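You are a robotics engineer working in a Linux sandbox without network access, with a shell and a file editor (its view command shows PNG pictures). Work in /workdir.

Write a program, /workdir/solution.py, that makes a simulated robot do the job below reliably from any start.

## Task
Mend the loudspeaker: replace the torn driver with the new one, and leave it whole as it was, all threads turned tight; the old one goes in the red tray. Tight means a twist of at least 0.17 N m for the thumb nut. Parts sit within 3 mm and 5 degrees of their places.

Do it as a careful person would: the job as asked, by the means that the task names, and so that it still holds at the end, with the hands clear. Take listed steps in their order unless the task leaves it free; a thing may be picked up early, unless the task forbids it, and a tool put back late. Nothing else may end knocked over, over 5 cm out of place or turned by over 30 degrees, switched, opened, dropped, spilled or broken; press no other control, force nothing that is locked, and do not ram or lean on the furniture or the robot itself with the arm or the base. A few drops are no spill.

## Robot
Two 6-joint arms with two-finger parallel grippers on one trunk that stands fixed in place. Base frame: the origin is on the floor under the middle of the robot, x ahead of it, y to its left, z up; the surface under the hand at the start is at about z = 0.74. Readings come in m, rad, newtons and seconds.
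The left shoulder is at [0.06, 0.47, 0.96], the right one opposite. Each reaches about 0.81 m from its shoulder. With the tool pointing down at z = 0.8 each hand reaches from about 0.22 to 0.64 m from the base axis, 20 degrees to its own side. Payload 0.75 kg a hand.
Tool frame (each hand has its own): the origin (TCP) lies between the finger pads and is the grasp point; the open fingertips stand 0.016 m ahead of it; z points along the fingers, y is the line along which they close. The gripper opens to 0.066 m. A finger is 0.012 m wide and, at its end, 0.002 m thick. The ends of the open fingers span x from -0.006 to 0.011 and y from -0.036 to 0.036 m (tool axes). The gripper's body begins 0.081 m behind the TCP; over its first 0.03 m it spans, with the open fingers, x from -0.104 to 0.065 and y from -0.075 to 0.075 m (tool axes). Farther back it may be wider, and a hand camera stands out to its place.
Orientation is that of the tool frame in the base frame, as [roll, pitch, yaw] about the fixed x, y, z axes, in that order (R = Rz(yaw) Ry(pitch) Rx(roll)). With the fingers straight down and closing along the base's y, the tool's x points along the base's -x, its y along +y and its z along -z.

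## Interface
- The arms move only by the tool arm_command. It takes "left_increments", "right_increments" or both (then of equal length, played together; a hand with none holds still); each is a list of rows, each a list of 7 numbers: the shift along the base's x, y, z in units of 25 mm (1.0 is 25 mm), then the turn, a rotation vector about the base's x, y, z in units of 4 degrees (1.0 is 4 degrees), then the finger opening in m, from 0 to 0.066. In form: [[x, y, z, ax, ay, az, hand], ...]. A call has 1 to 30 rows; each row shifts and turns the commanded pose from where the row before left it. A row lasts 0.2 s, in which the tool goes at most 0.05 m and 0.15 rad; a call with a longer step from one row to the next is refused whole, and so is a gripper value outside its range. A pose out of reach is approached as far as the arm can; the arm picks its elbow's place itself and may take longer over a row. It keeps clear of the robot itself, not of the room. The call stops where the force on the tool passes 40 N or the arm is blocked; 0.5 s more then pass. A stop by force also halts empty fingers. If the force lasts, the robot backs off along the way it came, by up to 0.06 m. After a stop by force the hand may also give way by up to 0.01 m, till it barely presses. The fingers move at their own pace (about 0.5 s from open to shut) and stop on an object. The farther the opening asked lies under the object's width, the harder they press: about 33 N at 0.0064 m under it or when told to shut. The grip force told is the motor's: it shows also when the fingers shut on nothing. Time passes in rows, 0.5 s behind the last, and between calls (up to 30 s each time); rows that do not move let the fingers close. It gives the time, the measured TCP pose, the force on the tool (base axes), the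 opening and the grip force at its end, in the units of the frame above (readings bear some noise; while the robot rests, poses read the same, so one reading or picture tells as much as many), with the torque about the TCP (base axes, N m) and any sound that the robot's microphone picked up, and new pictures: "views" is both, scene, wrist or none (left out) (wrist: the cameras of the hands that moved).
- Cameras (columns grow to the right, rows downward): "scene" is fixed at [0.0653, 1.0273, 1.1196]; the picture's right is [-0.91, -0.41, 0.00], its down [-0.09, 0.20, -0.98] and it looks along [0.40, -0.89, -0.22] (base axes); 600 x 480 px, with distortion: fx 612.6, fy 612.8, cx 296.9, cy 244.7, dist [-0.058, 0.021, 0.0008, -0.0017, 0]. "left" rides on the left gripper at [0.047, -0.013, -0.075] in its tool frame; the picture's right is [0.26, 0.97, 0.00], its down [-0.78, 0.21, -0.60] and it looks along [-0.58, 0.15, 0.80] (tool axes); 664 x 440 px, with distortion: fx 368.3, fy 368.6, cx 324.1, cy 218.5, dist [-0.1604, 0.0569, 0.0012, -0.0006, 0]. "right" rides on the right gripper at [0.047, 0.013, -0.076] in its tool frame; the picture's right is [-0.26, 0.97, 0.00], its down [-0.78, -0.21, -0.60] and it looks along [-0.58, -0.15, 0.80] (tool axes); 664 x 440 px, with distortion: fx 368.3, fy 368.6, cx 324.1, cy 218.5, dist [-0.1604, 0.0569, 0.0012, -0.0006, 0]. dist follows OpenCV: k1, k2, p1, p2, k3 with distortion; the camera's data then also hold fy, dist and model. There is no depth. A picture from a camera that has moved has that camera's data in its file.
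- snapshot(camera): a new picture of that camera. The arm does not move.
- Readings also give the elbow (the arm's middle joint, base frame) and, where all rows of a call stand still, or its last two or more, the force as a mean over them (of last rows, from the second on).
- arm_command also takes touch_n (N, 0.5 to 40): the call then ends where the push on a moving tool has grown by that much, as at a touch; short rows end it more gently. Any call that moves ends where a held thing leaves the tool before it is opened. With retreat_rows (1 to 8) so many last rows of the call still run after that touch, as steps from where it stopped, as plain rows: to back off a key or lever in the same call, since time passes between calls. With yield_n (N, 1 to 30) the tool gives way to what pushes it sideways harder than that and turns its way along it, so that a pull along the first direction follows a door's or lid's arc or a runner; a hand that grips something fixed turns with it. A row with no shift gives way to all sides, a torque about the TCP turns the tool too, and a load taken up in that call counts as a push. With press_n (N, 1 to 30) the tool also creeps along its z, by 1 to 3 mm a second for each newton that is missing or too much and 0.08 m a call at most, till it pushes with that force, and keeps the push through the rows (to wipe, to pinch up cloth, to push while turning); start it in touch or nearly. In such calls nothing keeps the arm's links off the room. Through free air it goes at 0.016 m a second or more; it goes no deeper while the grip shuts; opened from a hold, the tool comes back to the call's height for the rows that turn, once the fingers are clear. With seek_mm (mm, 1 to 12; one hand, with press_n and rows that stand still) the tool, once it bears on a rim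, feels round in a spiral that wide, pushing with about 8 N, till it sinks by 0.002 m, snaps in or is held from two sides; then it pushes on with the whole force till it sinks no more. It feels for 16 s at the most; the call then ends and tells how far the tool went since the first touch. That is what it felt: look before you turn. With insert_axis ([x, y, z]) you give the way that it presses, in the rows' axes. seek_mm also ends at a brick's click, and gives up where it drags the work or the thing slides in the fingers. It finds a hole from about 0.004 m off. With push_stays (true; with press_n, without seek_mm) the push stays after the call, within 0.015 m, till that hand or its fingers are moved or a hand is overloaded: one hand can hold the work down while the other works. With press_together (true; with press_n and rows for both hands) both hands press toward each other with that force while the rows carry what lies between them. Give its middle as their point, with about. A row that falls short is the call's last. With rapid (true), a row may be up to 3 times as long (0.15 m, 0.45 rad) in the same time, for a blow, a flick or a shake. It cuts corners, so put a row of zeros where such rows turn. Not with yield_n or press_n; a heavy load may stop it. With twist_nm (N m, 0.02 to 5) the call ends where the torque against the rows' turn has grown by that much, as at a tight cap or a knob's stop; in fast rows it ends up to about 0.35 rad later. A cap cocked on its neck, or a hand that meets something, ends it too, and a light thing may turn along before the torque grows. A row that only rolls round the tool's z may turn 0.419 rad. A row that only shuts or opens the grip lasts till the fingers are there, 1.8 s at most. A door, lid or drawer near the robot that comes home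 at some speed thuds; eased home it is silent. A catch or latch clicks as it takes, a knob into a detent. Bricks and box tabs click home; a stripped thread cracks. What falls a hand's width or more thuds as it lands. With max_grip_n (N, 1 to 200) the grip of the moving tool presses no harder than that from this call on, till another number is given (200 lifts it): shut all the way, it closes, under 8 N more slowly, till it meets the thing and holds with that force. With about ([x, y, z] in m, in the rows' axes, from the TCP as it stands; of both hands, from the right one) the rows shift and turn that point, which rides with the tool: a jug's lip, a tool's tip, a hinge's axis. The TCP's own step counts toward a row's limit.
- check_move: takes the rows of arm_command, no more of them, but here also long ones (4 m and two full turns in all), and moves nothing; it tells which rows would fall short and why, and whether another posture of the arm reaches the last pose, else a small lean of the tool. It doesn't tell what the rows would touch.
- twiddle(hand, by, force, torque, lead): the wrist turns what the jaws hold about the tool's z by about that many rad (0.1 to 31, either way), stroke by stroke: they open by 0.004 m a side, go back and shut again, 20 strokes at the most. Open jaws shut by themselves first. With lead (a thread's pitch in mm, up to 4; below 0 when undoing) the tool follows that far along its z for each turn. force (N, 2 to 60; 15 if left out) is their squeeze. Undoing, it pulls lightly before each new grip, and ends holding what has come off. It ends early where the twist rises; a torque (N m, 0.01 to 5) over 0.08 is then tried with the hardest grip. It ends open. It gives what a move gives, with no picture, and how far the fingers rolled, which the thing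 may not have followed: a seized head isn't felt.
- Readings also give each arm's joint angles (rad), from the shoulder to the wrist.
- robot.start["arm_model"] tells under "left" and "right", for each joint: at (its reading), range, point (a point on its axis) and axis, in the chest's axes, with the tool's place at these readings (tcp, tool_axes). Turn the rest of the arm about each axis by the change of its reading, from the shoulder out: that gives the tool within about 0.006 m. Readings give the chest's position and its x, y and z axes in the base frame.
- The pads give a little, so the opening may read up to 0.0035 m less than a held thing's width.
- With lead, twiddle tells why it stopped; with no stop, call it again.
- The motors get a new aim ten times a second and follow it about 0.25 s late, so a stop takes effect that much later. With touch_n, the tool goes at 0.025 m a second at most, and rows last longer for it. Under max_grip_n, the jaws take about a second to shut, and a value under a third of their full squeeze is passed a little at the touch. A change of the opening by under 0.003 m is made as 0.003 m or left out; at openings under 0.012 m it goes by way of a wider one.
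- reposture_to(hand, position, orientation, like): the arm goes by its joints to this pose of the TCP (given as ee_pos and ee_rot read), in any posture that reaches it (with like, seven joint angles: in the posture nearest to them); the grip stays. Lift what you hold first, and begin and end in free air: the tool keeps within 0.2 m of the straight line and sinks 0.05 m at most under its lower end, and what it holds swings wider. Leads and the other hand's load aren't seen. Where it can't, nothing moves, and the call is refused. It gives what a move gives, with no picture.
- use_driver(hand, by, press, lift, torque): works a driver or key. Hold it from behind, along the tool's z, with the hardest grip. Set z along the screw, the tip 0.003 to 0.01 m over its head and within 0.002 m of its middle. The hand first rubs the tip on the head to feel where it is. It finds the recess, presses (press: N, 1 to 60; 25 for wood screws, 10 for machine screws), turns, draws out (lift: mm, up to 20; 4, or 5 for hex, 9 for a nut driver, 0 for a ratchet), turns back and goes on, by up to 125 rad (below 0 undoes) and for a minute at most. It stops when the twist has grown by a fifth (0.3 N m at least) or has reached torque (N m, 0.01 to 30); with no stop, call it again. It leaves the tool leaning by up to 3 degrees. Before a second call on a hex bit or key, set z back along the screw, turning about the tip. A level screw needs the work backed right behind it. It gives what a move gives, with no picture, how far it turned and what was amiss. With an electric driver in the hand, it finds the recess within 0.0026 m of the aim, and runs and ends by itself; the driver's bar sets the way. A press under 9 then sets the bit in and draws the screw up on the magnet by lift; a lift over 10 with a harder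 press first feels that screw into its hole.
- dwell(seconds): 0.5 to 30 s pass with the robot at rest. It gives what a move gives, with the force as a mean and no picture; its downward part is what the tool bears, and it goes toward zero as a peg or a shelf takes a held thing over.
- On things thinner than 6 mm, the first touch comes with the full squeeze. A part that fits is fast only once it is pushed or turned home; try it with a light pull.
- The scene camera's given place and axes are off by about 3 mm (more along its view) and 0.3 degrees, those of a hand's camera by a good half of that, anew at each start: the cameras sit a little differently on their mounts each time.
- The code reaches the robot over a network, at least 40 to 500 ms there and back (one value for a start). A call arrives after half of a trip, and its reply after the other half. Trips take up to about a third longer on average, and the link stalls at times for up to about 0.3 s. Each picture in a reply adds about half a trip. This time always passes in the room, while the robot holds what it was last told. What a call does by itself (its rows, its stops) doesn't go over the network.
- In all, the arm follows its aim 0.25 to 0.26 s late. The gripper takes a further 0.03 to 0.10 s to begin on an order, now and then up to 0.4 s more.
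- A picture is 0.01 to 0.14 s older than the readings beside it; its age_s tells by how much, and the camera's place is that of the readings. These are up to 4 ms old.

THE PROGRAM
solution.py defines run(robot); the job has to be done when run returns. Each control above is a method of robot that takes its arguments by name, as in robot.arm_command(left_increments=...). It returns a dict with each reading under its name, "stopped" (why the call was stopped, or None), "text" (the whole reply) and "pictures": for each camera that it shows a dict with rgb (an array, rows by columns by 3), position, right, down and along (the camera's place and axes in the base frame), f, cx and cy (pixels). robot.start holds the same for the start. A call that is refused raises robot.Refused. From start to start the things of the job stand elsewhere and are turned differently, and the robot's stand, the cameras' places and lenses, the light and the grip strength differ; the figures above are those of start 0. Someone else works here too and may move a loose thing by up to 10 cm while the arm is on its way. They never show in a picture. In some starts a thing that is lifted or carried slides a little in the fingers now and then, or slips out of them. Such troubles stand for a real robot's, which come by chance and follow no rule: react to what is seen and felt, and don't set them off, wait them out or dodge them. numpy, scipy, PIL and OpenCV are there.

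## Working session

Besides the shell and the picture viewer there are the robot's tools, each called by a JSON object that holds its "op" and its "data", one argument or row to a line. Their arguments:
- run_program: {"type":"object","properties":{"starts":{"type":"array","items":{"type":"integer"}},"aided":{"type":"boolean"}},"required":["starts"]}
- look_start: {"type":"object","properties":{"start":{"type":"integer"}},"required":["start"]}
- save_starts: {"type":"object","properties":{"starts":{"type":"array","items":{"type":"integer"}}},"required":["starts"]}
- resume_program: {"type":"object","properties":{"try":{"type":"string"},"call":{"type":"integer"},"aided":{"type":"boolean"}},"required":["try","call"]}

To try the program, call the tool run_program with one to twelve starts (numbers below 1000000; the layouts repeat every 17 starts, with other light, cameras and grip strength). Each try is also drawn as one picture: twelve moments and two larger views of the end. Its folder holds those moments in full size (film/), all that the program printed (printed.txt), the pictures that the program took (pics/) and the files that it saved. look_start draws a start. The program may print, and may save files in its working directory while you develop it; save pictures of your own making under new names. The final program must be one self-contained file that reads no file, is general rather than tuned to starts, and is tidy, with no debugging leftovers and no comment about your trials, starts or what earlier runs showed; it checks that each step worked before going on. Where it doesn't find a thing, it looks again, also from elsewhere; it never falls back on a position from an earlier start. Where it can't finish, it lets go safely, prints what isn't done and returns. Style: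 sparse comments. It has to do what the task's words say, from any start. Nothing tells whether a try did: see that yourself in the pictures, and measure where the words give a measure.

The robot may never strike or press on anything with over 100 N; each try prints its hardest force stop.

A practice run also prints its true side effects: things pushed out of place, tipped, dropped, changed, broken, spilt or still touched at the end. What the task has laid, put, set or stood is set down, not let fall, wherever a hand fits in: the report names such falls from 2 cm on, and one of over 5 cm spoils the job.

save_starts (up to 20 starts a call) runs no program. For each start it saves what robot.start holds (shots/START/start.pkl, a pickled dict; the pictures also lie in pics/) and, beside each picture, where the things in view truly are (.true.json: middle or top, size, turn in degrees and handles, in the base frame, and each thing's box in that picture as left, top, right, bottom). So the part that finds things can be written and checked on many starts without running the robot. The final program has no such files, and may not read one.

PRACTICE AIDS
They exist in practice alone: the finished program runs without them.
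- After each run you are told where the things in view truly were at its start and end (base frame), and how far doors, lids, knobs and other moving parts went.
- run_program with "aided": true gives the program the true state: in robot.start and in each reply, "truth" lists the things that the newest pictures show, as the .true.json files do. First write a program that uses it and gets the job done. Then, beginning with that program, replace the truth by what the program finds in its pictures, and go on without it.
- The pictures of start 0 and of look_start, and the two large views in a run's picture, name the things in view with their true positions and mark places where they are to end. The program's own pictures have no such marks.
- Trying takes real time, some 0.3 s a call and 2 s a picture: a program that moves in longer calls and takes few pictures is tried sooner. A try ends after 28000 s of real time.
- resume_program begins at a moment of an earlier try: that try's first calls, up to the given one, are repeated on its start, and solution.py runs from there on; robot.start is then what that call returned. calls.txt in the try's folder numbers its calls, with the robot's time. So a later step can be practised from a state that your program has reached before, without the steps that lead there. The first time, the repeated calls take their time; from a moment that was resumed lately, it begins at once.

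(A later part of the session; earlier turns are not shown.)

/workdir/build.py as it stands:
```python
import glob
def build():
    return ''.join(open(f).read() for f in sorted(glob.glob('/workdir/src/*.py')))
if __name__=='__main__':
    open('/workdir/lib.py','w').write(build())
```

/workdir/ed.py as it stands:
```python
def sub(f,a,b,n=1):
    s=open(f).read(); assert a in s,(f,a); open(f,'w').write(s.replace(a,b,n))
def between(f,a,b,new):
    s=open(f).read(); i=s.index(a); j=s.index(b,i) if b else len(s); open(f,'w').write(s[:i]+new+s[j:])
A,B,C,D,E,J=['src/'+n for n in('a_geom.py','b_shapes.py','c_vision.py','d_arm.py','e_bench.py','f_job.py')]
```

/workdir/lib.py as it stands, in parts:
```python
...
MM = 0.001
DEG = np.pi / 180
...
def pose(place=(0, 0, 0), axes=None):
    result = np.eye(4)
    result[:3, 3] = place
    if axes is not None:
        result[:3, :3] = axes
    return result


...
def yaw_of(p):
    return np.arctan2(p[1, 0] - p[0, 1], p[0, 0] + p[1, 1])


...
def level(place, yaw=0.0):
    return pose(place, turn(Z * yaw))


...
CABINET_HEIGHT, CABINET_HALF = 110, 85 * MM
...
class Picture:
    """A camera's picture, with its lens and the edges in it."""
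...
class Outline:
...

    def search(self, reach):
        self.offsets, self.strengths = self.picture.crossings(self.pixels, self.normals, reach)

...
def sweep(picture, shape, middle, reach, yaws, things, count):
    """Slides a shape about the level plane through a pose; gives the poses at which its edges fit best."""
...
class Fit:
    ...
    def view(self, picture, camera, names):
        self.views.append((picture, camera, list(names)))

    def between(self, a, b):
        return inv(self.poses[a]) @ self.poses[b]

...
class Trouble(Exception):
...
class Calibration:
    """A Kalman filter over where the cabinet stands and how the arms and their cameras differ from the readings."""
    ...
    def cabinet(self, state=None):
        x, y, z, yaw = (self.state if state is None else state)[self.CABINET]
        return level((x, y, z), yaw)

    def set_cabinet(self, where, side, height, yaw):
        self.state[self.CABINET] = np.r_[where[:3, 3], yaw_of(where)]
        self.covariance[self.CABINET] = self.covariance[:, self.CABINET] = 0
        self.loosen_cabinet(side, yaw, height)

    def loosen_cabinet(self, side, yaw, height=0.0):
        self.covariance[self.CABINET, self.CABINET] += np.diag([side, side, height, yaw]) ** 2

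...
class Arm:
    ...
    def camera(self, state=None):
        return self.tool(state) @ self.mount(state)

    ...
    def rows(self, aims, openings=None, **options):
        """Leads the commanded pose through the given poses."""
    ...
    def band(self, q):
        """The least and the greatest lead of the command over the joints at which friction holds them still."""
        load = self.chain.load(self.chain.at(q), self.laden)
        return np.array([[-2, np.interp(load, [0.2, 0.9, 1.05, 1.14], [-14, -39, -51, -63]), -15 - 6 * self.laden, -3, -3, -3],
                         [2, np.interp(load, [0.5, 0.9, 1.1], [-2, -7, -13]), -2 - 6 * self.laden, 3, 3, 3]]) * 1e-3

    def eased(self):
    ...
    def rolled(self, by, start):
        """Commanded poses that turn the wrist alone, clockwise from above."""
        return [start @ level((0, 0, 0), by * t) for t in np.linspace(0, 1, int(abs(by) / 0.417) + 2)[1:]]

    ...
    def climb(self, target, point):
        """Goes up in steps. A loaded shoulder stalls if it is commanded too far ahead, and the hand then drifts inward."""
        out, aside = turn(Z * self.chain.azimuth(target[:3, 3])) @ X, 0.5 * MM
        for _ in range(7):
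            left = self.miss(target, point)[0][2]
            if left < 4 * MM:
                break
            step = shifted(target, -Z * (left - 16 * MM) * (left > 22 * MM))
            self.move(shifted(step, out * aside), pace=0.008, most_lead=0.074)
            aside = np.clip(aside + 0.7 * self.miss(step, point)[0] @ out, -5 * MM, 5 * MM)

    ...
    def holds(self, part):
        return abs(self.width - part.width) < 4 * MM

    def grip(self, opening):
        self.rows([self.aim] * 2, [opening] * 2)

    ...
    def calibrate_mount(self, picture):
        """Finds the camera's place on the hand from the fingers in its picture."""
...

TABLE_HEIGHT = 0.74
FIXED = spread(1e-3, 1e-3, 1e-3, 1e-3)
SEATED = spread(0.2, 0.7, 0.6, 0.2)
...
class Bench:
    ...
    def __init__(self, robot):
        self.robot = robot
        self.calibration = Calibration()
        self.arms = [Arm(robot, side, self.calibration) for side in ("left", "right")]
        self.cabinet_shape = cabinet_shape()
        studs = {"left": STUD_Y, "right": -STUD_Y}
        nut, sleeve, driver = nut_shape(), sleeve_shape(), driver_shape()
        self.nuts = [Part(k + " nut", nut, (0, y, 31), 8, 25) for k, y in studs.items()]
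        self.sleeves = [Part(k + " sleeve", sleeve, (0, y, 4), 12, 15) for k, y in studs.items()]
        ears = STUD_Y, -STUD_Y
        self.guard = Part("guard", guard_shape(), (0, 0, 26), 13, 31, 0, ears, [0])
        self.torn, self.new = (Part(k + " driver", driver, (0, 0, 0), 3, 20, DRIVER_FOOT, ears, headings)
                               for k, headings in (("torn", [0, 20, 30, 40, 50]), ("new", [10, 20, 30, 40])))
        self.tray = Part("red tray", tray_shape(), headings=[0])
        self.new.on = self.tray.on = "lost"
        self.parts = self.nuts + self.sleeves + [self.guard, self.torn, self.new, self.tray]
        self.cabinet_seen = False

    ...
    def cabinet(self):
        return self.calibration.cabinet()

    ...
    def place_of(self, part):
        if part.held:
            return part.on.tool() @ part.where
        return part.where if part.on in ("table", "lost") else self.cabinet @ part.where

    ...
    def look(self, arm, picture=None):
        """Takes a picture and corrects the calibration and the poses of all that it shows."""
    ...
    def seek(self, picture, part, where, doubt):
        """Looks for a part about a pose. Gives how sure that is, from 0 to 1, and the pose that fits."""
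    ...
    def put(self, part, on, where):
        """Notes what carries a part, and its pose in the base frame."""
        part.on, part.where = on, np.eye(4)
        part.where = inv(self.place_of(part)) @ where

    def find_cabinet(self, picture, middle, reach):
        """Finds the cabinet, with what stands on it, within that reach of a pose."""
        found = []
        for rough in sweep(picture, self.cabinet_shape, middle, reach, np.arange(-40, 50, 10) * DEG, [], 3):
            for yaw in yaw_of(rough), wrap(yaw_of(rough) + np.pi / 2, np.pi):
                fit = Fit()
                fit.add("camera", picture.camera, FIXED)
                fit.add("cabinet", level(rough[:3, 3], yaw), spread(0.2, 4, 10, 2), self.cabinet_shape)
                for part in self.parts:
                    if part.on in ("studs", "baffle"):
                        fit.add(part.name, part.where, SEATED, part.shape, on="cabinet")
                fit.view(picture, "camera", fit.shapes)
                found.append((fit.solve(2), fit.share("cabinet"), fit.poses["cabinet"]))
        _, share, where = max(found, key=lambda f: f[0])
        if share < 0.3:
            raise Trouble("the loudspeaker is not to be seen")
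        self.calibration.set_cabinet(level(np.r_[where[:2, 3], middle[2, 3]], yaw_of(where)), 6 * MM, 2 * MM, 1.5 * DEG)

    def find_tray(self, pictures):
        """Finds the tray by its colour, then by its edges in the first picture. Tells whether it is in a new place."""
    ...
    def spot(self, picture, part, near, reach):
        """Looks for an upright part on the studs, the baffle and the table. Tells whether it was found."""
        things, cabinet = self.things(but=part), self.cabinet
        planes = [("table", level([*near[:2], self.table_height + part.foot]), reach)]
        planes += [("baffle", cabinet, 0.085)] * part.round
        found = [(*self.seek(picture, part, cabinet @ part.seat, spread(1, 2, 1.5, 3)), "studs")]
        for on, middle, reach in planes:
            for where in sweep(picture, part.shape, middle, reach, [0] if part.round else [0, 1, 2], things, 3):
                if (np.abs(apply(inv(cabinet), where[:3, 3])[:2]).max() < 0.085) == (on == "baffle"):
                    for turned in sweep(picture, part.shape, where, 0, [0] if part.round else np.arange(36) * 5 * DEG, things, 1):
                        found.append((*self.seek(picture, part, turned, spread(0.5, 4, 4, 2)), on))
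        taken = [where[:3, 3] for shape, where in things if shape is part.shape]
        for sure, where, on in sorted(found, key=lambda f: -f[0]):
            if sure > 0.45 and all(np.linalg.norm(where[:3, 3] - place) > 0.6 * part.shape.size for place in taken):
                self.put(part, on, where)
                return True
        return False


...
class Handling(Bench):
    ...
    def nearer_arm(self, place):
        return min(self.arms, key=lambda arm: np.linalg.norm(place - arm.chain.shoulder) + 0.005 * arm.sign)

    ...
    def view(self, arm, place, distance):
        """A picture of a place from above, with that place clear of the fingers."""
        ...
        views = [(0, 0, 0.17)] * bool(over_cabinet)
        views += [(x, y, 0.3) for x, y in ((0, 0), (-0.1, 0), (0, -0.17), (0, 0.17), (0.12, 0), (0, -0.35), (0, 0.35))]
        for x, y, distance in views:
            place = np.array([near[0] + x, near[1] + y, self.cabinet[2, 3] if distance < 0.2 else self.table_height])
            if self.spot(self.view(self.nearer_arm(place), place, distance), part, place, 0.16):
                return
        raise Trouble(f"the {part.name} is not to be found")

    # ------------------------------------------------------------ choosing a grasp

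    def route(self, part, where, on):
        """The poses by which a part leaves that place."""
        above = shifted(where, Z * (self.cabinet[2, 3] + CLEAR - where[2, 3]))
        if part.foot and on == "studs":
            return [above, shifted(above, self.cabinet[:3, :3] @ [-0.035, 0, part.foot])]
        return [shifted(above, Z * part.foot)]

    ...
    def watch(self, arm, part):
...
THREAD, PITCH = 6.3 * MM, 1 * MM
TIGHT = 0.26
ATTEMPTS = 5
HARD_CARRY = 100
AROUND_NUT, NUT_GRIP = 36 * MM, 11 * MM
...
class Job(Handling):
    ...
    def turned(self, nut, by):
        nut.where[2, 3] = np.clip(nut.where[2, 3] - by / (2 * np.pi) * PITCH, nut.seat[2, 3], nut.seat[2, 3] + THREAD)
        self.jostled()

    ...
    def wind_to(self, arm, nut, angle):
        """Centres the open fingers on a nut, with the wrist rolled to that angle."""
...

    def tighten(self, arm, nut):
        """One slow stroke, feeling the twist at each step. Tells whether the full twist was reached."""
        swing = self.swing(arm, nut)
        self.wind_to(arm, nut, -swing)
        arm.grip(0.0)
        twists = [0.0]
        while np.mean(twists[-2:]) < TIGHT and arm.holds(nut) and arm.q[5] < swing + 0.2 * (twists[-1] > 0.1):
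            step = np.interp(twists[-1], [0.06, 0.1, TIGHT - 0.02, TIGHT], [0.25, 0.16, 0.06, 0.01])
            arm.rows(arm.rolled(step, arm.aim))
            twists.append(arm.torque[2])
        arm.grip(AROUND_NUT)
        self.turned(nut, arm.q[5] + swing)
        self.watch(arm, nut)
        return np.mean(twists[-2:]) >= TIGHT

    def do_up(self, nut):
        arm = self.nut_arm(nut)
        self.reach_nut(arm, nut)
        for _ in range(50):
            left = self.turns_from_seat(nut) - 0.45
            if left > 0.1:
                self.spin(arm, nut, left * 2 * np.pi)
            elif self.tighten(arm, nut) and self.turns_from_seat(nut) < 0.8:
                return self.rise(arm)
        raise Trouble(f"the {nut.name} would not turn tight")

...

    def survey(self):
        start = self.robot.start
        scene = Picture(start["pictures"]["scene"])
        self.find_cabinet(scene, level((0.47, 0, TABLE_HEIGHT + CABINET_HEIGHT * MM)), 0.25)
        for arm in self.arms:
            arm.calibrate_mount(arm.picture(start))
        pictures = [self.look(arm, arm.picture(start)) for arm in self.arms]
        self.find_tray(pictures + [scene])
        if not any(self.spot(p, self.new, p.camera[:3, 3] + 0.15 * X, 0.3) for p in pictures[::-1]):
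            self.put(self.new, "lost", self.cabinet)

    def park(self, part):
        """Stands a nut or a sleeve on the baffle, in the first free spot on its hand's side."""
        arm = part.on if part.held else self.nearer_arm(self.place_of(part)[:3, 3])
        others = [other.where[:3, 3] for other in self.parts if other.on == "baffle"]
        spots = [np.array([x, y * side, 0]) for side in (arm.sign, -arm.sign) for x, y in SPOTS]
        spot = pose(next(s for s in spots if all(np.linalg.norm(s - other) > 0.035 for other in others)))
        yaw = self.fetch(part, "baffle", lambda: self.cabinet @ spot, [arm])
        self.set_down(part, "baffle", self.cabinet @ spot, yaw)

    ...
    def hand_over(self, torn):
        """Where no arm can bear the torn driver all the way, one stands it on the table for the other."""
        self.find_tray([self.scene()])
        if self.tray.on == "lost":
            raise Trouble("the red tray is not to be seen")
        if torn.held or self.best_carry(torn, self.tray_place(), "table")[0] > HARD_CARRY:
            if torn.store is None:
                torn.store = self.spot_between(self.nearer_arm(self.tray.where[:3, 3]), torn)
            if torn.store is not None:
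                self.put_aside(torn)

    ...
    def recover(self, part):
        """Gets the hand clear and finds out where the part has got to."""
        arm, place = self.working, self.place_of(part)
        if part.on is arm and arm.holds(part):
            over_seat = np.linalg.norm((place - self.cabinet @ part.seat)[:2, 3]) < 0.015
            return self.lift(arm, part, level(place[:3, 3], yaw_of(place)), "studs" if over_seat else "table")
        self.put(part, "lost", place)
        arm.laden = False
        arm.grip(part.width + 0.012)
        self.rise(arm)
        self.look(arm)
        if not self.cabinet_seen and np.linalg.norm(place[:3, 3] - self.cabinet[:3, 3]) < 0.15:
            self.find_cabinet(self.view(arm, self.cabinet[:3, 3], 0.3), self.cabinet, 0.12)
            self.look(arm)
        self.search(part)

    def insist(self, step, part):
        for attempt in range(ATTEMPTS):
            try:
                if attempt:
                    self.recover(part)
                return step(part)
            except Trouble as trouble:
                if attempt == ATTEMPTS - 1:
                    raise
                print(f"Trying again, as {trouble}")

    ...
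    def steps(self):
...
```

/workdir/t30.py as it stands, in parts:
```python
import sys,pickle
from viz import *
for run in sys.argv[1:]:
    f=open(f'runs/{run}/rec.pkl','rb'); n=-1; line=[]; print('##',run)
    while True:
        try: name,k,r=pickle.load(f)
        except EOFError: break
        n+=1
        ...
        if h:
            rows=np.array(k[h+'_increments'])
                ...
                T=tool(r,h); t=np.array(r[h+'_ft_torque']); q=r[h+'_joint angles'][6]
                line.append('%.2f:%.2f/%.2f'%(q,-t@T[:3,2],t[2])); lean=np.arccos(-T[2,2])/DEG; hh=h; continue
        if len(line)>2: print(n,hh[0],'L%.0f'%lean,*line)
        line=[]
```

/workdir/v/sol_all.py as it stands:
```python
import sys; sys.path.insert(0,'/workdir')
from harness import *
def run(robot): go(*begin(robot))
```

View /workdir/runs/039_start17/film.png

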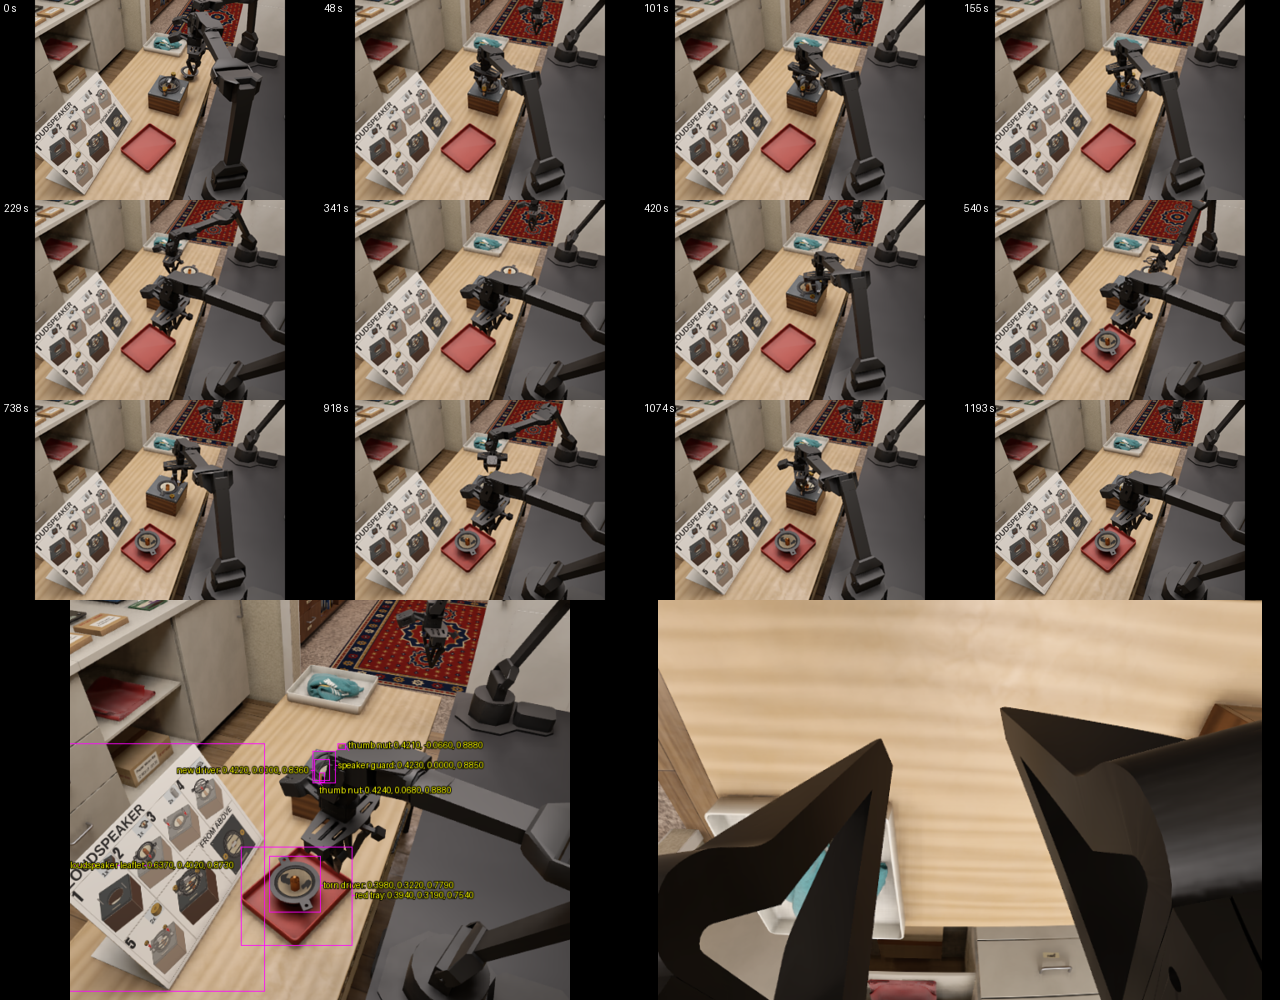

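```bash
cd /workdir && sed -i "s|line.append('%.2f:%.2f/%.2f'%(q,-t@T\[:3,2\],t\[2\]))|line.append('%.0f'%(100*t[2]))|; s|if len(line)>2: print(n,hh\[0\],'L%.0f'%lean,\*line)|if len(line)>1 and max(map(int,line))>9: print(' ',hh[0],'L%.0f'%lean,*line,end=';')|; s|print('##',run)|print('\\\\n'+run[4:],end='')|" t30.py && python3 t30.py $(cd runs; ls -d 038_*)
```

```text
start1  r L2 -3 7 9 17 15 20 29 23;  l L14 2 11 12 14 24 24 30;
start11  r L4 -2 4 10 13 16 21 26 23 25 30;  l L2 3 9 14 12 20 23 24 32;
start12  r L2 1 4 5 0 3 3 13 17 18 26 27;  l L3 -3 2 7 -1 5 1 3 3 4 13 19;  l L3 7 33 32;
start14  r L3 3 3 2 3 2 7 8 18 23 28 27;  l L10 -6 9 9 20 17 14 21 28 23 29;
start15  r L13 3 9 15 24 27 20 30 32;  l L4 -3 9 6 17 24 25 27;
start16  l L7 1 3 1 7 10;  l L7 3 17 24 31;  l L2 -4 1 4 5 3 3 10 4 17 30 29;
start2  r L4 -1 2 4 4 2 10 12 19 22 26 26;  l L3 -2 9 16 19 9 29 24;
start3  r L1 2 2 3 11 10 16 24 29;  l L13 4 5 4 6 11 21;  l L13 1 27 19 31 24;
start5  r L3 -3 7 13 20 25 27;  l L2 -1 2 1 13 20 27 25;
start6  r L3 -3 2 2 4 3 3 4 6 9 12 15;  r L3 -2 17 11 29 31;  l L11 0 -1 8 10 27 26;
start7  r L4 -4 3 1 3 3 6 7 19 12 18 25 30;  l L3 6 1 7 5 2 2 6 4 8 25 26 30;
start8  r L2 1 -1 5 12 11 23 25 27;  r L24 10 5 5 5;  r L25 -2 5 5 11;  r L25 9 16 16 26 16 30 30;
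```

```bash
cd /workdir && python3 - <<'E'
from ed import *
sub(J,"TIGHT = 0.26\n","TIGHT = 0.31\n")
between(J,"    def tighten(","    def do_up(",'''    def tighten(self, arm, nut):
        """One slow stroke, feeling the twist at each step. Tells whether the full twist was reached."""
        swing = self.swing(arm, nut)
        self.wind_to(arm, nut, -swing)
        arm.grip(0.0)
        twists, tight = [0.08] * 5, False
        while not tight and arm.holds(nut) and arm.q[5] < swing + np.interp(twists[-1], [0.08, 0.2], [0, 0.3]):
            step = np.interp(twists[-1], [0.06, 0.1, TIGHT - 0.03, TIGHT + 0.03], [0.25, 0.16, 0.06, 0.01])
            arm.rows(arm.rolled(step, arm.aim))
            twists.append(arm.torque[2])
            tight = np.mean(twists[-2:]) > TIGHT or np.mean(twists[-5:]) > TIGHT - 0.05
        arm.grip(AROUND_NUT)
        self.turned(nut, arm.q[5] + swing)
        self.watch(arm, nut)
        return tight

''')
between(J,"    def search(","    # ------------------------------------------------------------ choosing",'''    def views_round(self, near):
        """Places on the table round a point, each with a picture of it."""
        for x, y in (0, 0), (-0.1, 0), (0, -0.17), (0, 0.17), (0.12, 0), (0, -0.35), (0, 0.35):
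            place = np.array([near[0] + x, near[1] + y, self.table_height])
            yield place, self.view(self.nearer_arm(place), place, 0.3)

    def search(self, part):
        """Looks for a part round its last place, from one side after the other."""
        self.put(part, "lost", self.place_of(part))
        near = np.r_[part.where[:2, 3], self.cabinet[2, 3]]
        if np.linalg.norm(near - self.cabinet[:3, 3]) < 0.12:
            if self.spot(self.view(self.nearer_arm(near), near, 0.17), part, near, 0.16):
                return
        if not any(self.spot(picture, part, place, 0.16) for place, picture in self.views_round(near)):
            raise Trouble(f"the {part.name} is not to be found")

    def search_cabinet(self):
        if not any(self.find_cabinet(picture, place, 0.13) for place, picture in self.views_round(self.cabinet[:3, 3])):
            raise Trouble("the loudspeaker is not to be found")

    def search_tray(self):
        pictures, views = [self.scene()], self.views_round(self.cabinet[:3, 3])
        self.find_tray(pictures)
        while self.tray.on == "lost":
            _, picture = next(views, (None, None))
            if picture is None:
                raise Trouble("the red tray is not to be found")
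            pictures.insert(0, picture)
            self.find_tray(pictures)

''')
sub(J,'''        self.find_tray([self.scene()])
        if self.tray.on == "lost":
            raise Trouble("the red tray is not to be seen")
''','''        self.search_tray()
''')
sub(J,'''            self.find_cabinet(self.view(arm, self.cabinet[:3, 3], 0.3), self.cabinet, 0.12)
            self.look(arm)
''','''            self.search_cabinet()
            self.look(self.working)
''')
between(J,"    def survey(","    def park(",'''    def survey(self):
        start = self.robot.start
        scene = Picture(start["pictures"]["scene"])
        for arm in self.arms:
            arm.calibrate_mount(arm.picture(start))
        if self.find_cabinet(scene, self.cabinet[:3, 3], 0.25):
            pictures = [self.look(arm, arm.picture(start)) for arm in self.arms]
        else:
            self.search_cabinet()
            pictures = [self.look(self.working)]
        self.find_tray(pictures + [scene])
        if not any(self.spot(p, self.new, p.camera[:3, 3] + 0.15 * X, 0.3) for p in pictures[::-1]):
            self.put(self.new, "lost", self.cabinet)

''')
sub(E,'''    def find_cabinet(self, picture, middle, reach):
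        """Finds the cabinet, with what stands on it, within that reach of a pose."""
        found = []
''','''    def find_cabinet(self, picture, near, reach):
        """Looks for the cabinet, with what stands on it, within that reach of a place. Tells whether it was found."""
        middle = pose(np.r_[near[:2], self.cabinet[2, 3]])
        found = [(-np.inf, 0, middle)]
''')
sub(E,'''        if share < 0.3:
            raise Trouble("the loudspeaker is not to be seen")
        self.calibration.set_cabinet(level(np.r_[where[:2, 3], middle[2, 3]], yaw_of(where)), 6 * MM, 2 * MM, 1.5 * DEG)
''','''        if share > 0.3:
            self.calibration.set_cabinet(np.r_[where[:2, 3], middle[2, 3]], yaw_of(where))
        return share > 0.3
''')
sub(D,'''    def set_cabinet(self, where, side, height, yaw):
        self.state[self.CABINET] = np.r_[where[:3, 3], yaw_of(where)]
        self.covariance[self.CABINET] = self.covariance[:, self.CABINET] = 0
        self.loosen_cabinet(side, yaw, height)
''','''    def set_cabinet(self, place, yaw):
        self.state[self.CABINET] = np.r_[place, yaw]
        self.covariance[self.CABINET] = self.covariance[:, self.CABINET] = 0
        self.loosen_cabinet(6 * MM, 1.5 * DEG, 2 * MM)
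''')
sub(E,"        self.calibration = Calibration()\n","        self.calibration = Calibration()\n        self.calibration.set_cabinet(WORK_AREA + Z * CABINET_HEIGHT * MM, 0)\n")
sub(E,"TABLE_HEIGHT = 0.74\n","WORK_AREA = np.array([0.47, 0, 0.74])\n")
sub(J,"            except Trouble as trouble:\n                if attempt","            except (Trouble, np.linalg.LinAlgError) as trouble:\n                if attempt")
sub(J,"    except Trouble as trouble:\n        print(f\"Stopped","    except Exception as trouble:\n        print(f\"Stopped")
sub(D,'''        return np.array([[-2, np.interp(load, [0.2, 0.9, 1.05, 1.14], [-14, -39, -51, -63]), -15 - 6 * self.laden, -3, -3, -3],
                         [2, np.interp(load, [0.5, 0.9, 1.1], [-2, -7, -13]), -2 - 6 * self.laden, 3, 3, 3]]) * 1e-3
''','''        rising = np.interp(load, [0.2, 0.9, 1.05, 1.14], [-14, -39, -51, -63])
        sinking = np.interp(load, [0.5, 0.9, 1.1], [-2, -7, -13])
        return np.array([[-2, rising, -15 - 6 * self.laden, -3, -3, -3],
                         [2, sinking, -2 - 6 * self.laden, 3, 3, 3]]) * 1e-3
''')
sub(D,'"""Goes up in steps. A loaded shoulder stalls if it is commanded too far ahead, and the hand then drifts inward."""','"""Goes up in steps: a loaded shoulder stalls if it is led too far, and the hand then drifts inward."""')
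sub(E,'''                    for turned in sweep(picture, part.shape, where, 0, [0] if part.round else np.arange(36) * 5 * DEG, things, 1):
''','''                    for turned in sweep(picture, part.shape, where, 0, fine, things, 1):
''')
sub(E,'''sweep(picture, part.shape, middle, reach, [0] if part.round else [0, 1, 2], things, 3):''','''sweep(picture, part.shape, middle, reach, coarse, things, 3):''')
sub(E,'''        found = [(*self.seek(picture, part, cabinet @ part.seat''','''        coarse, fine = (np.arange(0, 1 if part.round else 180, step) * DEG for step in (60, 5))
        found = [(*self.seek(picture, part, cabinet @ part.seat''')
E
python3 build.py; awk 'length>120' lib.py | cut -c1-80; python3 t32.py | head -4; cp v/sol_all.py solution.py
```

```text
0 t-l c34 L32 G 1.00 0.61 | n-r c48 L38 G 0.58 1.01
1 t-l c80 L44 G 1.08 0.66 | n-r c43 L18 G 0.74 1.04
2 t-l c34 L30 G 1.00 0.56 | n-r c52 L18 G 0.74 1.06
3 t-l c83 L46 G 1.08 0.64 | n-r c31 L22 G 0.79 1.00Traceback (most recent call last):
  File "/workdir/t32.py", line 15, in <module>
    print(n,' | '.join(out),flush=True)
    ~~~~~^^^^^^^^^^^^^^^^^^^^^^^^^^^^^^
BrokenPipeError: [Errno 32] Broken pipe
Exception ignored on flushing sys.stdout:
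BrokenPipeError: [Errno 32] Broken pipe
```

{"op": "run_program", "data": {
  "starts": [18,20,23,25,26,27,30,31,32,33,22,24],
  "aided": true
}}

```text
start 18: the program ran to its end; ended at 1268 s after 644 calls; force stops 0; side effects: none; picture: runs/040_start18/film.png
truly, at the start (base frame, m): new driver middle [0.432, -0.281, 0.774], turned -102.0 degrees; spacer sleeve middle [0.46, 0.017, 0.865], turned -90.0 degrees; spacer sleeve middle [0.46, -0.117, 0.865], turned -90.0 degrees; speaker guard middle [0.46, -0.05, 0.885], turned -90.0 degrees; thumb nut middle [0.46, 0.017, 0.888], turned -90.0 degrees; thumb nut middle [0.46, -0.117, 0.888], turned -90.0 degrees; torn driver middle [0.46, -0.05, 0.836], turned -90.0 degrees; red tray top [0.409, 0.248, 0.745], turned -99.0 degrees; loudspeaker cabinet middle [0.46, -0.05, 0.816], turned -90.0 degrees; red tray middle [0.409, 0.248, 0.754], turned -99.0 degrees; preamp valve middle [0.348, 0.065, 0.608], turned -82.0 degrees; preamp valve middle [0.348, 0.145, 0.608], turned -102.0 degrees; preamp valve middle [0.348, 0.225, 0.608], turned -81.0 degrees
truly, at the end (base frame, m): new driver middle [0.472, -0.05, 0.836], turned -95.0 degrees; spacer sleeve middle [0.479, 0.018, 0.865], turned -114.0 degrees; spacer sleeve middle [0.467, -0.116, 0.865], turned -88.0 degrees; speaker guard middle [0.473, -0.049, 0.885], turned -95.0 degrees; thumb nut middle [0.478, 0.018, 0.888], turned -14.0 degrees; thumb nut middle [0.467, -0.116, 0.888], turned -131.0 degrees; torn driver middle [0.417, 0.256, 0.779], turned -59.0 degrees; red tray top [0.409, 0.248, 0.745], turned -99.0 degrees; red tray middle [0.409, 0.248, 0.754], turned -99.0 degrees; amplifier chassis middle [0.42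, 0.455, 0.624], turned -90.0 degrees
DONE

start 20: the program ran to its end; ended at 1076 s after 604 calls; force stops 0; side effects: none; picture: runs/040_start20/film.png
truly, at the start (base frame, m): new driver middle [0.486, -0.301, 0.774], turned 96.0 degrees; spacer sleeve middle [0.46, 0.017, 0.865], turned -90.0 degrees; spacer sleeve middle [0.46, -0.117, 0.865], turned -90.0 degrees; speaker guard middle [0.46, -0.05, 0.885], turned -90.0 degrees; thumb nut middle [0.46, 0.017, 0.888], turned -90.0 degrees; thumb nut middle [0.46, -0.117, 0.888], turned -90.0 degrees; torn driver middle [0.46, -0.05, 0.836], turned -90.0 degrees; red tray top [0.399, 0.231, 0.745], turned -94.0 degrees; loudspeaker cabinet middle [0.46, -0.05, 0.816], turned -90.0 degrees; red tray middle [0.399, 0.231, 0.754], turned -94.0 degrees
truly, at the end (base frame, m): new driver middle [0.48, -0.043, 0.836], turned 81.0 degrees; spacer sleeve middle [0.491, 0.024, 0.865], turned -117.0 degrees; speaker guard middle [0.481, -0.044, 0.885], turned -100.0 degrees; thumb nut middle [0.491, 0.023, 0.888], turned -18.0 degrees; thumb nut middle [0.47, -0.109, 0.888], turned 132.0 degrees; torn driver middle [0.395, 0.231, 0.779], turned -59.0 degrees; red tray middle [0.399, 0.231, 0.754], turned -94.0 degrees; amplifier chassis middle [0.42, 0.455, 0.624], turned -90.0 degrees
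Trying again, as the fingers are off the left nut
DONE

start 23: the program ran to its end; ended at 1241 s after 556 calls; force stops 0; side effects: none; picture: runs/040_start23/film.png
truly, at the start (base frame, m): new driver middle [0.438, -0.335, 0.774], turned 97.0 degrees; spacer sleeve middle [0.46, 0.017, 0.865], turned -90.0 degrees; spacer sleeve middle [0.46, -0.117, 0.865], turned -90.0 degrees; speaker guard middle [0.46, -0.05, 0.885], turned -90.0 degrees; thumb nut middle [0.46, 0.017, 0.888], turned -90.0 degrees; thumb nut middle [0.46, -0.117, 0.888], turned -90.0 degrees; torn driver middle [0.46, -0.05, 0.836], turned -90.0 degrees; red tray top [0.444, 0.258, 0.745], turned -105.0 degrees; loudspeaker cabinet middle [0.46, -0.05, 0.816], turned -90.0 degrees; red tray middle [0.444, 0.258, 0.754], turned -105.0 degrees
truly, at the end (base frame, m): new driver middle [0.48, -0.042, 0.836], turned 85.0 degrees; spacer sleeve middle [0.485, 0.024, 0.865], turned -122.0 degrees; spacer sleeve middle [0.473, -0.109, 0.865], turned -98.0 degrees; speaker guard middle [0.479, -0.043, 0.885], turned -95.0 degrees; thumb nut middle [0.485, 0.025, 0.888], turned -128.0 degrees; torn driver middle [0.441, 0.257, 0.779], turned -121.0 degrees; red tray top [0.444, 0.258, 0.745], turned -105.0 degrees; red tray middle [0.444, 0.258, 0.754], turned -105.0 degrees
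DONE

start 25: the program ran to its end; ended at 1231 s after 650 calls; force stops 0; side effects: none; picture: runs/040_start25/film.png
truly, at the start (base frame, m): new driver middle [0.511, -0.33, 0.774], turned -94.0 degrees; spacer sleeve middle [0.51, -0.033, 0.865], turned -90.0 degrees; spacer sleeve middle [0.51, -0.167, 0.865], turned -90.0 degrees; speaker guard middle [0.51, -0.1, 0.885], turned -90.0 degrees; thumb nut middle [0.51, -0.033, 0.888], turned -90.0 degrees; thumb nut middle [0.51, -0.167, 0.888], turned -90.0 degrees; torn driver middle [0.51, -0.1, 0.836], turned -90.0 degrees; red tray top [0.471, 0.215, 0.745], turned -73.0 degrees; loudspeaker cabinet middle [0.51, -0.1, 0.816], turned -90.0 degrees; red tray middle [0.471, 0.215, 0.754], turned -73.0 degrees
truly, at the end (base frame, m): speaker guard middle [0.521, -0.083, 0.885], turned -85.0 degrees; thumb nut middle [0.527, -0.15, 0.888], turned -149.0 degrees; torn driver middle [0.475, 0.212, 0.779], turned -74.0 degrees; red tray top [0.471, 0.215, 0.745], turned -73.0 degrees; red tray middle [0.471, 0.215, 0.754], turned -73.0 degrees
truly, parts that move: beech bench leaf turns from 0 (shut) to 90 (open) degrees: -0 at the start, -0 to -0 on the way, -0 at the end
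DONE

start 26: the program ran to its end; ended at 1050 s after 580 calls; force stops 0; side effects: none; picture: runs/040_start26/film.png
truly, at the start (base frame, m): new driver middle [0.421, -0.3, 0.774], turned -26.0 degrees; spacer sleeve middle [0.46, 0.067, 0.865], turned -90.0 degrees; spacer sleeve middle [0.46, -0.067, 0.865], turned -90.0 degrees; speaker guard middle [0.46, 0.0, 0.885], turned -90.0 degrees; thumb nut middle [0.46, 0.067, 0.888], turned -90.0 degrees; thumb nut middle [0.46, -0.067, 0.888], turned -90.0 degrees; torn driver middle [0.46, 0.0, 0.836], turned -90.0 degrees; red tray top [0.448, 0.309, 0.745], turned -100.0 degrees; loudspeaker cabinet middle [0.46, 0.0, 0.816], turned -90.0 degrees; red tray middle [0.448, 0.309, 0.754], turned -100.0 degrees
truly, at the end (base frame, m): new driver middle [0.469, -0.033, 0.836], turned -103.0 degrees; spacer sleeve middle [0.484, 0.031, 0.865], turned -98.0 degrees; spacer sleeve middle [0.454, -0.099, 0.865], turned -89.0 degrees; speaker guard middle [0.469, -0.034, 0.885], turned -103.0 degrees; thumb nut middle [0.484, 0.032, 0.888], turned 128.0 degrees; thumb nut middle [0.453, -0.098, 0.888], turned 97.0 degrees; torn driver middle [0.449, 0.313, 0.779], turned -120.0 degrees; red tray top [0.448, 0.309, 0.745], turned -100.0 degrees; red tray middle [0.448, 0.309, 0.754], turned -100.0 degrees
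Trying again, as the left sleeve is not where it should be
Trying again, as the left nut is not where it should be
DONE

start 27: the program ran to its end; ended at 775 s after 431 calls; force stops 0; side effects: none; picture: runs/040_start27/film.png
truly, at the start (base frame, m): new driver middle [0.357, -0.221, 0.774], turned 81.0 degrees; spacer sleeve middle [0.41, 0.117, 0.865], turned -90.0 degrees; spacer sleeve middle [0.41, -0.017, 0.865], turned -90.0 degrees; speaker guard middle [0.41, 0.05, 0.885], turned -90.0 degrees; thumb nut middle [0.41, 0.117, 0.888], turned -90.0 degrees; thumb nut middle [0.41, -0.017, 0.888], turned -90.0 degrees; torn driver middle [0.41, 0.05, 0.836], turned -90.0 degrees; red tray top [0.389, 0.35, 0.745], turned -70.0 degrees; loudspeaker cabinet middle [0.41, 0.05, 0.816], turned -90.0 degrees; red tray middle [0.389, 0.35, 0.754], turned -70.0 degrees
truly, at the end (base frame, m): new driver middle [0.419, 0.056, 0.836], turned 85.0 degrees; speaker guard middle [0.42, 0.058, 0.885], turned -96.0 degrees; thumb nut middle [0.375, 0.13, 0.857], turned 162.0 degrees; thumb nut middle [0.368, 0.348, 0.794], turned -90.0 degrees; torn driver middle [0.386, 0.349, 0.779], turned -106.0 degrees; red tray middle [0.389, 0.35, 0.754], turned -70.0 degrees; loudspeaker leaflet middle [0.641, 0.491, 0.873], turned -88.0 degrees; loudspeaker cabinet middle [0.42, 0.057, 0.816], turned -96.0 degrees
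Trying again, as the right nut is not where it should be
Trying again, as the right nut is not where it should be
Trying again, as the right nut is not to be found
Trying again, as the right nut is not to be found
Trying again, as the right nut is not to be found
TROUBLE in 11 screw_on right nut the right nut is not to be found

start 30: the program ran to its end; ended at 1008 s after 689 calls; force stops 0; side effects: none; picture: runs/040_start30/film.png
truly, at the start (base frame, m): new driver middle [0.392, -0.276, 0.774], turned 51.0 degrees; spacer sleeve middle [0.41, 0.067, 0.865], turned -90.0 degrees; spacer sleeve middle [0.41, -0.067, 0.865], turned -90.0 degrees; speaker guard middle [0.41, 0.0, 0.885], turned -90.0 degrees; thumb nut middle [0.41, 0.067, 0.888], turned -90.0 degrees; thumb nut middle [0.41, -0.067, 0.888], turned -90.0 degrees; torn driver middle [0.41, 0.0, 0.836], turned -90.0 degrees; red tray top [0.38, 0.281, 0.745], turned -100.0 degrees; loudspeaker cabinet middle [0.41, 0.0, 0.816], turned -90.0 degrees; red tray middle [0.38, 0.281, 0.754], turned -100.0 degrees
truly, at the end (base frame, m): new driver middle [0.423, -0.016, 0.836], turned 69.0 degrees; spacer sleeve middle [0.447, 0.045, 0.865], turned -87.0 degrees; spacer sleeve middle [0.399, -0.079, 0.865], turned -119.0 degrees; speaker guard middle [0.423, -0.018, 0.885], turned -111.0 degrees; thumb nut middle [0.447, 0.046, 0.888], turned 166.0 degrees; thumb nut middle [0.398, -0.079, 0.888], turned 49.0 degrees; torn driver middle [0.382, 0.28, 0.779], turned -135.0 degrees; red tray middle [0.381, 0.281, 0.754], turned -100.0 degrees; loudspeaker leaflet middle [0.637, 0.411, 0.873], turned -93.0 degrees
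Trying again, as the new driver is not seated
Trying again, as the left sleeve is not where it should be
Trying again, as the guard is not where it should be
Trying again, as the fingers are off the right nut
DONE

start 31: the program ran to its end; ended at 1224 s after 581 calls; force stops 0; side effects: none; picture: runs/040_start31/film.png
truly, at the start (base frame, m): new driver middle [0.414, -0.267, 0.774], turned -119.0 degrees; spacer sleeve middle [0.46, 0.017, 0.865], turned -90.0 degrees; spacer sleeve middle [0.46, -0.117, 0.865], turned -90.0 degrees; speaker guard middle [0.46, -0.05, 0.885], turned -90.0 degrees; thumb nut middle [0.46, 0.017, 0.888], turned -90.0 degrees; thumb nut middle [0.46, -0.117, 0.888], turned -90.0 degrees; torn driver middle [0.46, -0.05, 0.836], turned -90.0 degrees; red tray top [0.416, 0.228, 0.745], turned -99.0 degrees; loudspeaker cabinet middle [0.46, -0.05, 0.816], turned -90.0 degrees
truly, at the end (base frame, m): new driver middle [0.462, -0.046, 0.836], turned -90.0 degrees; spacer sleeve middle [0.462, 0.021, 0.865], turned -63.0 degrees; spacer sleeve middle [0.462, -0.113, 0.865], turned -90.0 degrees; speaker guard middle [0.462, -0.046, 0.885], turned -90.0 degrees; thumb nut middle [0.461, 0.022, 0.888], turned -173.0 degrees; thumb nut middle [0.462, -0.112, 0.888], turned 71.0 degrees; torn driver middle [0.417, 0.224, 0.779], turned -120.0 degrees; red tray middle [0.416, 0.228, 0.754], turned -99.0 degrees; loudspeaker leaflet middle [0.677, 0.368, 0.873], turned -90.0 degrees
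DONE

start 32: the program ran to its end; ended at 1059 s after 600 calls; force stops 0; side effects: none; picture: runs/040_start32/film.png
truly, at the start (base frame, m): new driver middle [0.425, -0.195, 0.774], turned -17.0 degrees; spacer sleeve middle [0.46, 0.117, 0.865], turned -90.0 degrees; spacer sleeve middle [0.46, -0.017, 0.865], turned -90.0 degrees; speaker guard middle [0.46, 0.05, 0.885], turned -90.0 degrees; thumb nut middle [0.46, 0.117, 0.888], turned -90.0 degrees; thumb nut middle [0.46, -0.017, 0.888], turned -90.0 degrees; torn driver middle [0.46, 0.05, 0.836], turned -90.0 degrees; red tray top [0.409, 0.359, 0.745], turned -76.0 degrees; loudspeaker cabinet middle [0.46, 0.05, 0.816], turned -90.0 degrees; red tray middle [0.409, 0.359, 0.754], turned -76.0 degrees
truly, at the end (base frame, m): new driver middle [0.469, 0.044, 0.836], turned -88.0 degrees; spacer sleeve middle [0.467, 0.11, 0.865], turned -89.0 degrees; speaker guard middle [0.469, 0.044, 0.885], turned -88.0 degrees; thumb nut middle [0.467, 0.11, 0.888], turned 138.0 degrees; thumb nut middle [0.47, -0.024, 0.888], turned -105.0 degrees; torn driver middle [0.403, 0.357, 0.779], turned -120.0 degrees; red tray top [0.409, 0.359, 0.745], turned -76.0 degrees; red tray middle [0.409, 0.359, 0.754], turned -76.0 degrees
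Trying again, as the left nut is not where it should be
DONE

start 33: the program ran to its end; ended at 1047 s after 565 calls; force stops 0; side effects: none; picture: runs/040_start33/film.png
truly, at the start (base frame, m): new driver middle [0.436, -0.113, 0.774], turned -38.0 degrees; spacer sleeve middle [0.46, 0.167, 0.865], turned -90.0 degrees; spacer sleeve middle [0.46, 0.033, 0.865], turned -90.0 degrees; speaker guard middle [0.46, 0.1, 0.885], turned -90.0 degrees; thumb nut middle [0.46, 0.167, 0.888], turned -90.0 degrees; thumb nut middle [0.46, 0.033, 0.888], turned -90.0 degrees; torn driver middle [0.46, 0.1, 0.836], turned -90.0 degrees; red tray top [0.422, 0.39, 0.745], turned -72.0 degrees; loudspeaker cabinet middle [0.46, 0.1, 0.816], turned -90.0 degrees; red tray middle [0.422, 0.39, 0.754], turned -72.0 degrees
truly, at the end (base frame, m): new driver middle [0.467, 0.092, 0.836], turned -93.0 degrees; spacer sleeve middle [0.47, 0.158, 0.865], turned -101.0 degrees; spacer sleeve middle [0.463, 0.025, 0.865], turned -123.0 degrees; speaker guard middle [0.466, 0.091, 0.885], turned -94.0 degrees; thumb nut middle [0.47, 0.158, 0.888], turned 161.0 degrees; thumb nut middle [0.462, 0.025, 0.888], turned -43.0 degrees; torn driver middle [0.426, 0.384, 0.779], turned -88.0 degrees; red tray middle [0.422, 0.39, 0.754], turned -72.0 degrees; loudspeaker cabinet middle [0.466, 0.092, 0.816], turned -93.0 degrees
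truly, parts that move: beech bench leaf turns from 0 (shut) to 90 (open) degrees: -0 at the start, -0 to -0 on the way, -0 at the end
Trying again, as the fingers are off the right nut
DONE

start 22: the program ran to its end; ended at 948 s after 520 calls; force stops 0; side effects: none; picture: runs/040_start22/film.png
truly, at the start (base frame, m): new driver middle [0.397, -0.36, 0.774], turned -41.0 degrees; spacer sleeve middle [0.41, 0.017, 0.865], turned -90.0 degrees; spacer sleeve middle [0.41, -0.117, 0.865], turned -90.0 degrees; speaker guard middle [0.41, -0.05, 0.885], turned -90.0 degrees; thumb nut middle [0.41, 0.017, 0.888], turned -90.0 degrees; thumb nut middle [0.41, -0.117, 0.888], turned -90.0 degrees; torn driver middle [0.41, -0.05, 0.836], turned -90.0 degrees; red tray top [0.376, 0.216, 0.745], turned -79.0 degrees; loudspeaker cabinet middle [0.41, -0.05, 0.816], turned -90.0 degrees; red tray middle [0.376, 0.216, 0.754], turned -79.0 degrees
truly, at the end (base frame, m): new driver middle [0.424, -0.052, 0.836], turned -91.0 degrees; spacer sleeve middle [0.425, 0.014, 0.865], turned -90.0 degrees; spacer sleeve middle [0.422, -0.12, 0.865], turned -86.0 degrees; speaker guard middle [0.424, -0.053, 0.885], turned -91.0 degrees; thumb nut middle [0.424, 0.015, 0.888], turned -178.0 degrees; thumb nut middle [0.422, -0.119, 0.888], turned 122.0 degrees; torn driver middle [0.382, 0.218, 0.779], turned -136.0 degrees; red tray middle [0.377, 0.216, 0.754], turned -79.0 degrees; loudspeaker leaflet middle [0.636, 0.334, 0.873], turned -83.0 degrees; amplifier chassis middle [0.37, 0.455, 0.624], turned -90.0 degrees; loudspeaker cabinet middle [0.423, -0.052, 0.816], turned -91.0 degrees
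DONE

start 24: the program ran to its end; ended at 1057 s after 605 calls; force stops 0; side effects: none; picture: runs/040_start24/film.png
truly, at the start (base frame, m): new driver middle [0.403, -0.27, 0.774], turned 21.0 degrees; spacer sleeve middle [0.41, 0.067, 0.865], turned -90.0 degrees; spacer sleeve middle [0.41, -0.067, 0.865], turned -90.0 degrees; speaker guard middle [0.41, 0.0, 0.885], turned -90.0 degrees; thumb nut middle [0.41, 0.067, 0.888], turned -90.0 degrees; thumb nut middle [0.41, -0.067, 0.888], turned -90.0 degrees; torn driver middle [0.41, 0.0, 0.836], turned -90.0 degrees; red tray top [0.366, 0.314, 0.745], turned -104.0 degrees; loudspeaker cabinet middle [0.41, 0.0, 0.816], turned -90.0 degrees; red tray middle [0.366, 0.314, 0.754], turned -104.0 degrees
truly, at the end (base frame, m): new driver middle [0.422, 0.0, 0.836], turned 89.0 degrees; spacer sleeve middle [0.423, 0.067, 0.865], turned -91.0 degrees; speaker guard middle [0.422, -0.002, 0.885], turned -91.0 degrees; thumb nut middle [0.423, 0.066, 0.888], turned 109.0 degrees; torn driver middle [0.355, 0.311, 0.779], turned -45.0 degrees; red tray middle [0.366, 0.314, 0.754], turned -104.0 degrees; loudspeaker leaflet middle [0.658, 0.432, 0.873], turned -96.0 degrees
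Trying again, as the right arm fell short: stopped in row 5 (right hand): the held thing left the tool; the commanded pose is now the measured one
Trying again, as the fingers missed the right nut
Trying again, as the right sleeve is not where it should be
Trying again, as the right arm fell short: stopped in row 2 (right hand): the held thing left the tool; the commanded pose is now the measured one
Trying again, as the right arm fell short: stopped in row 4 (right hand): the held thing left the tool; the commanded pose is now the measured one
DONE
```

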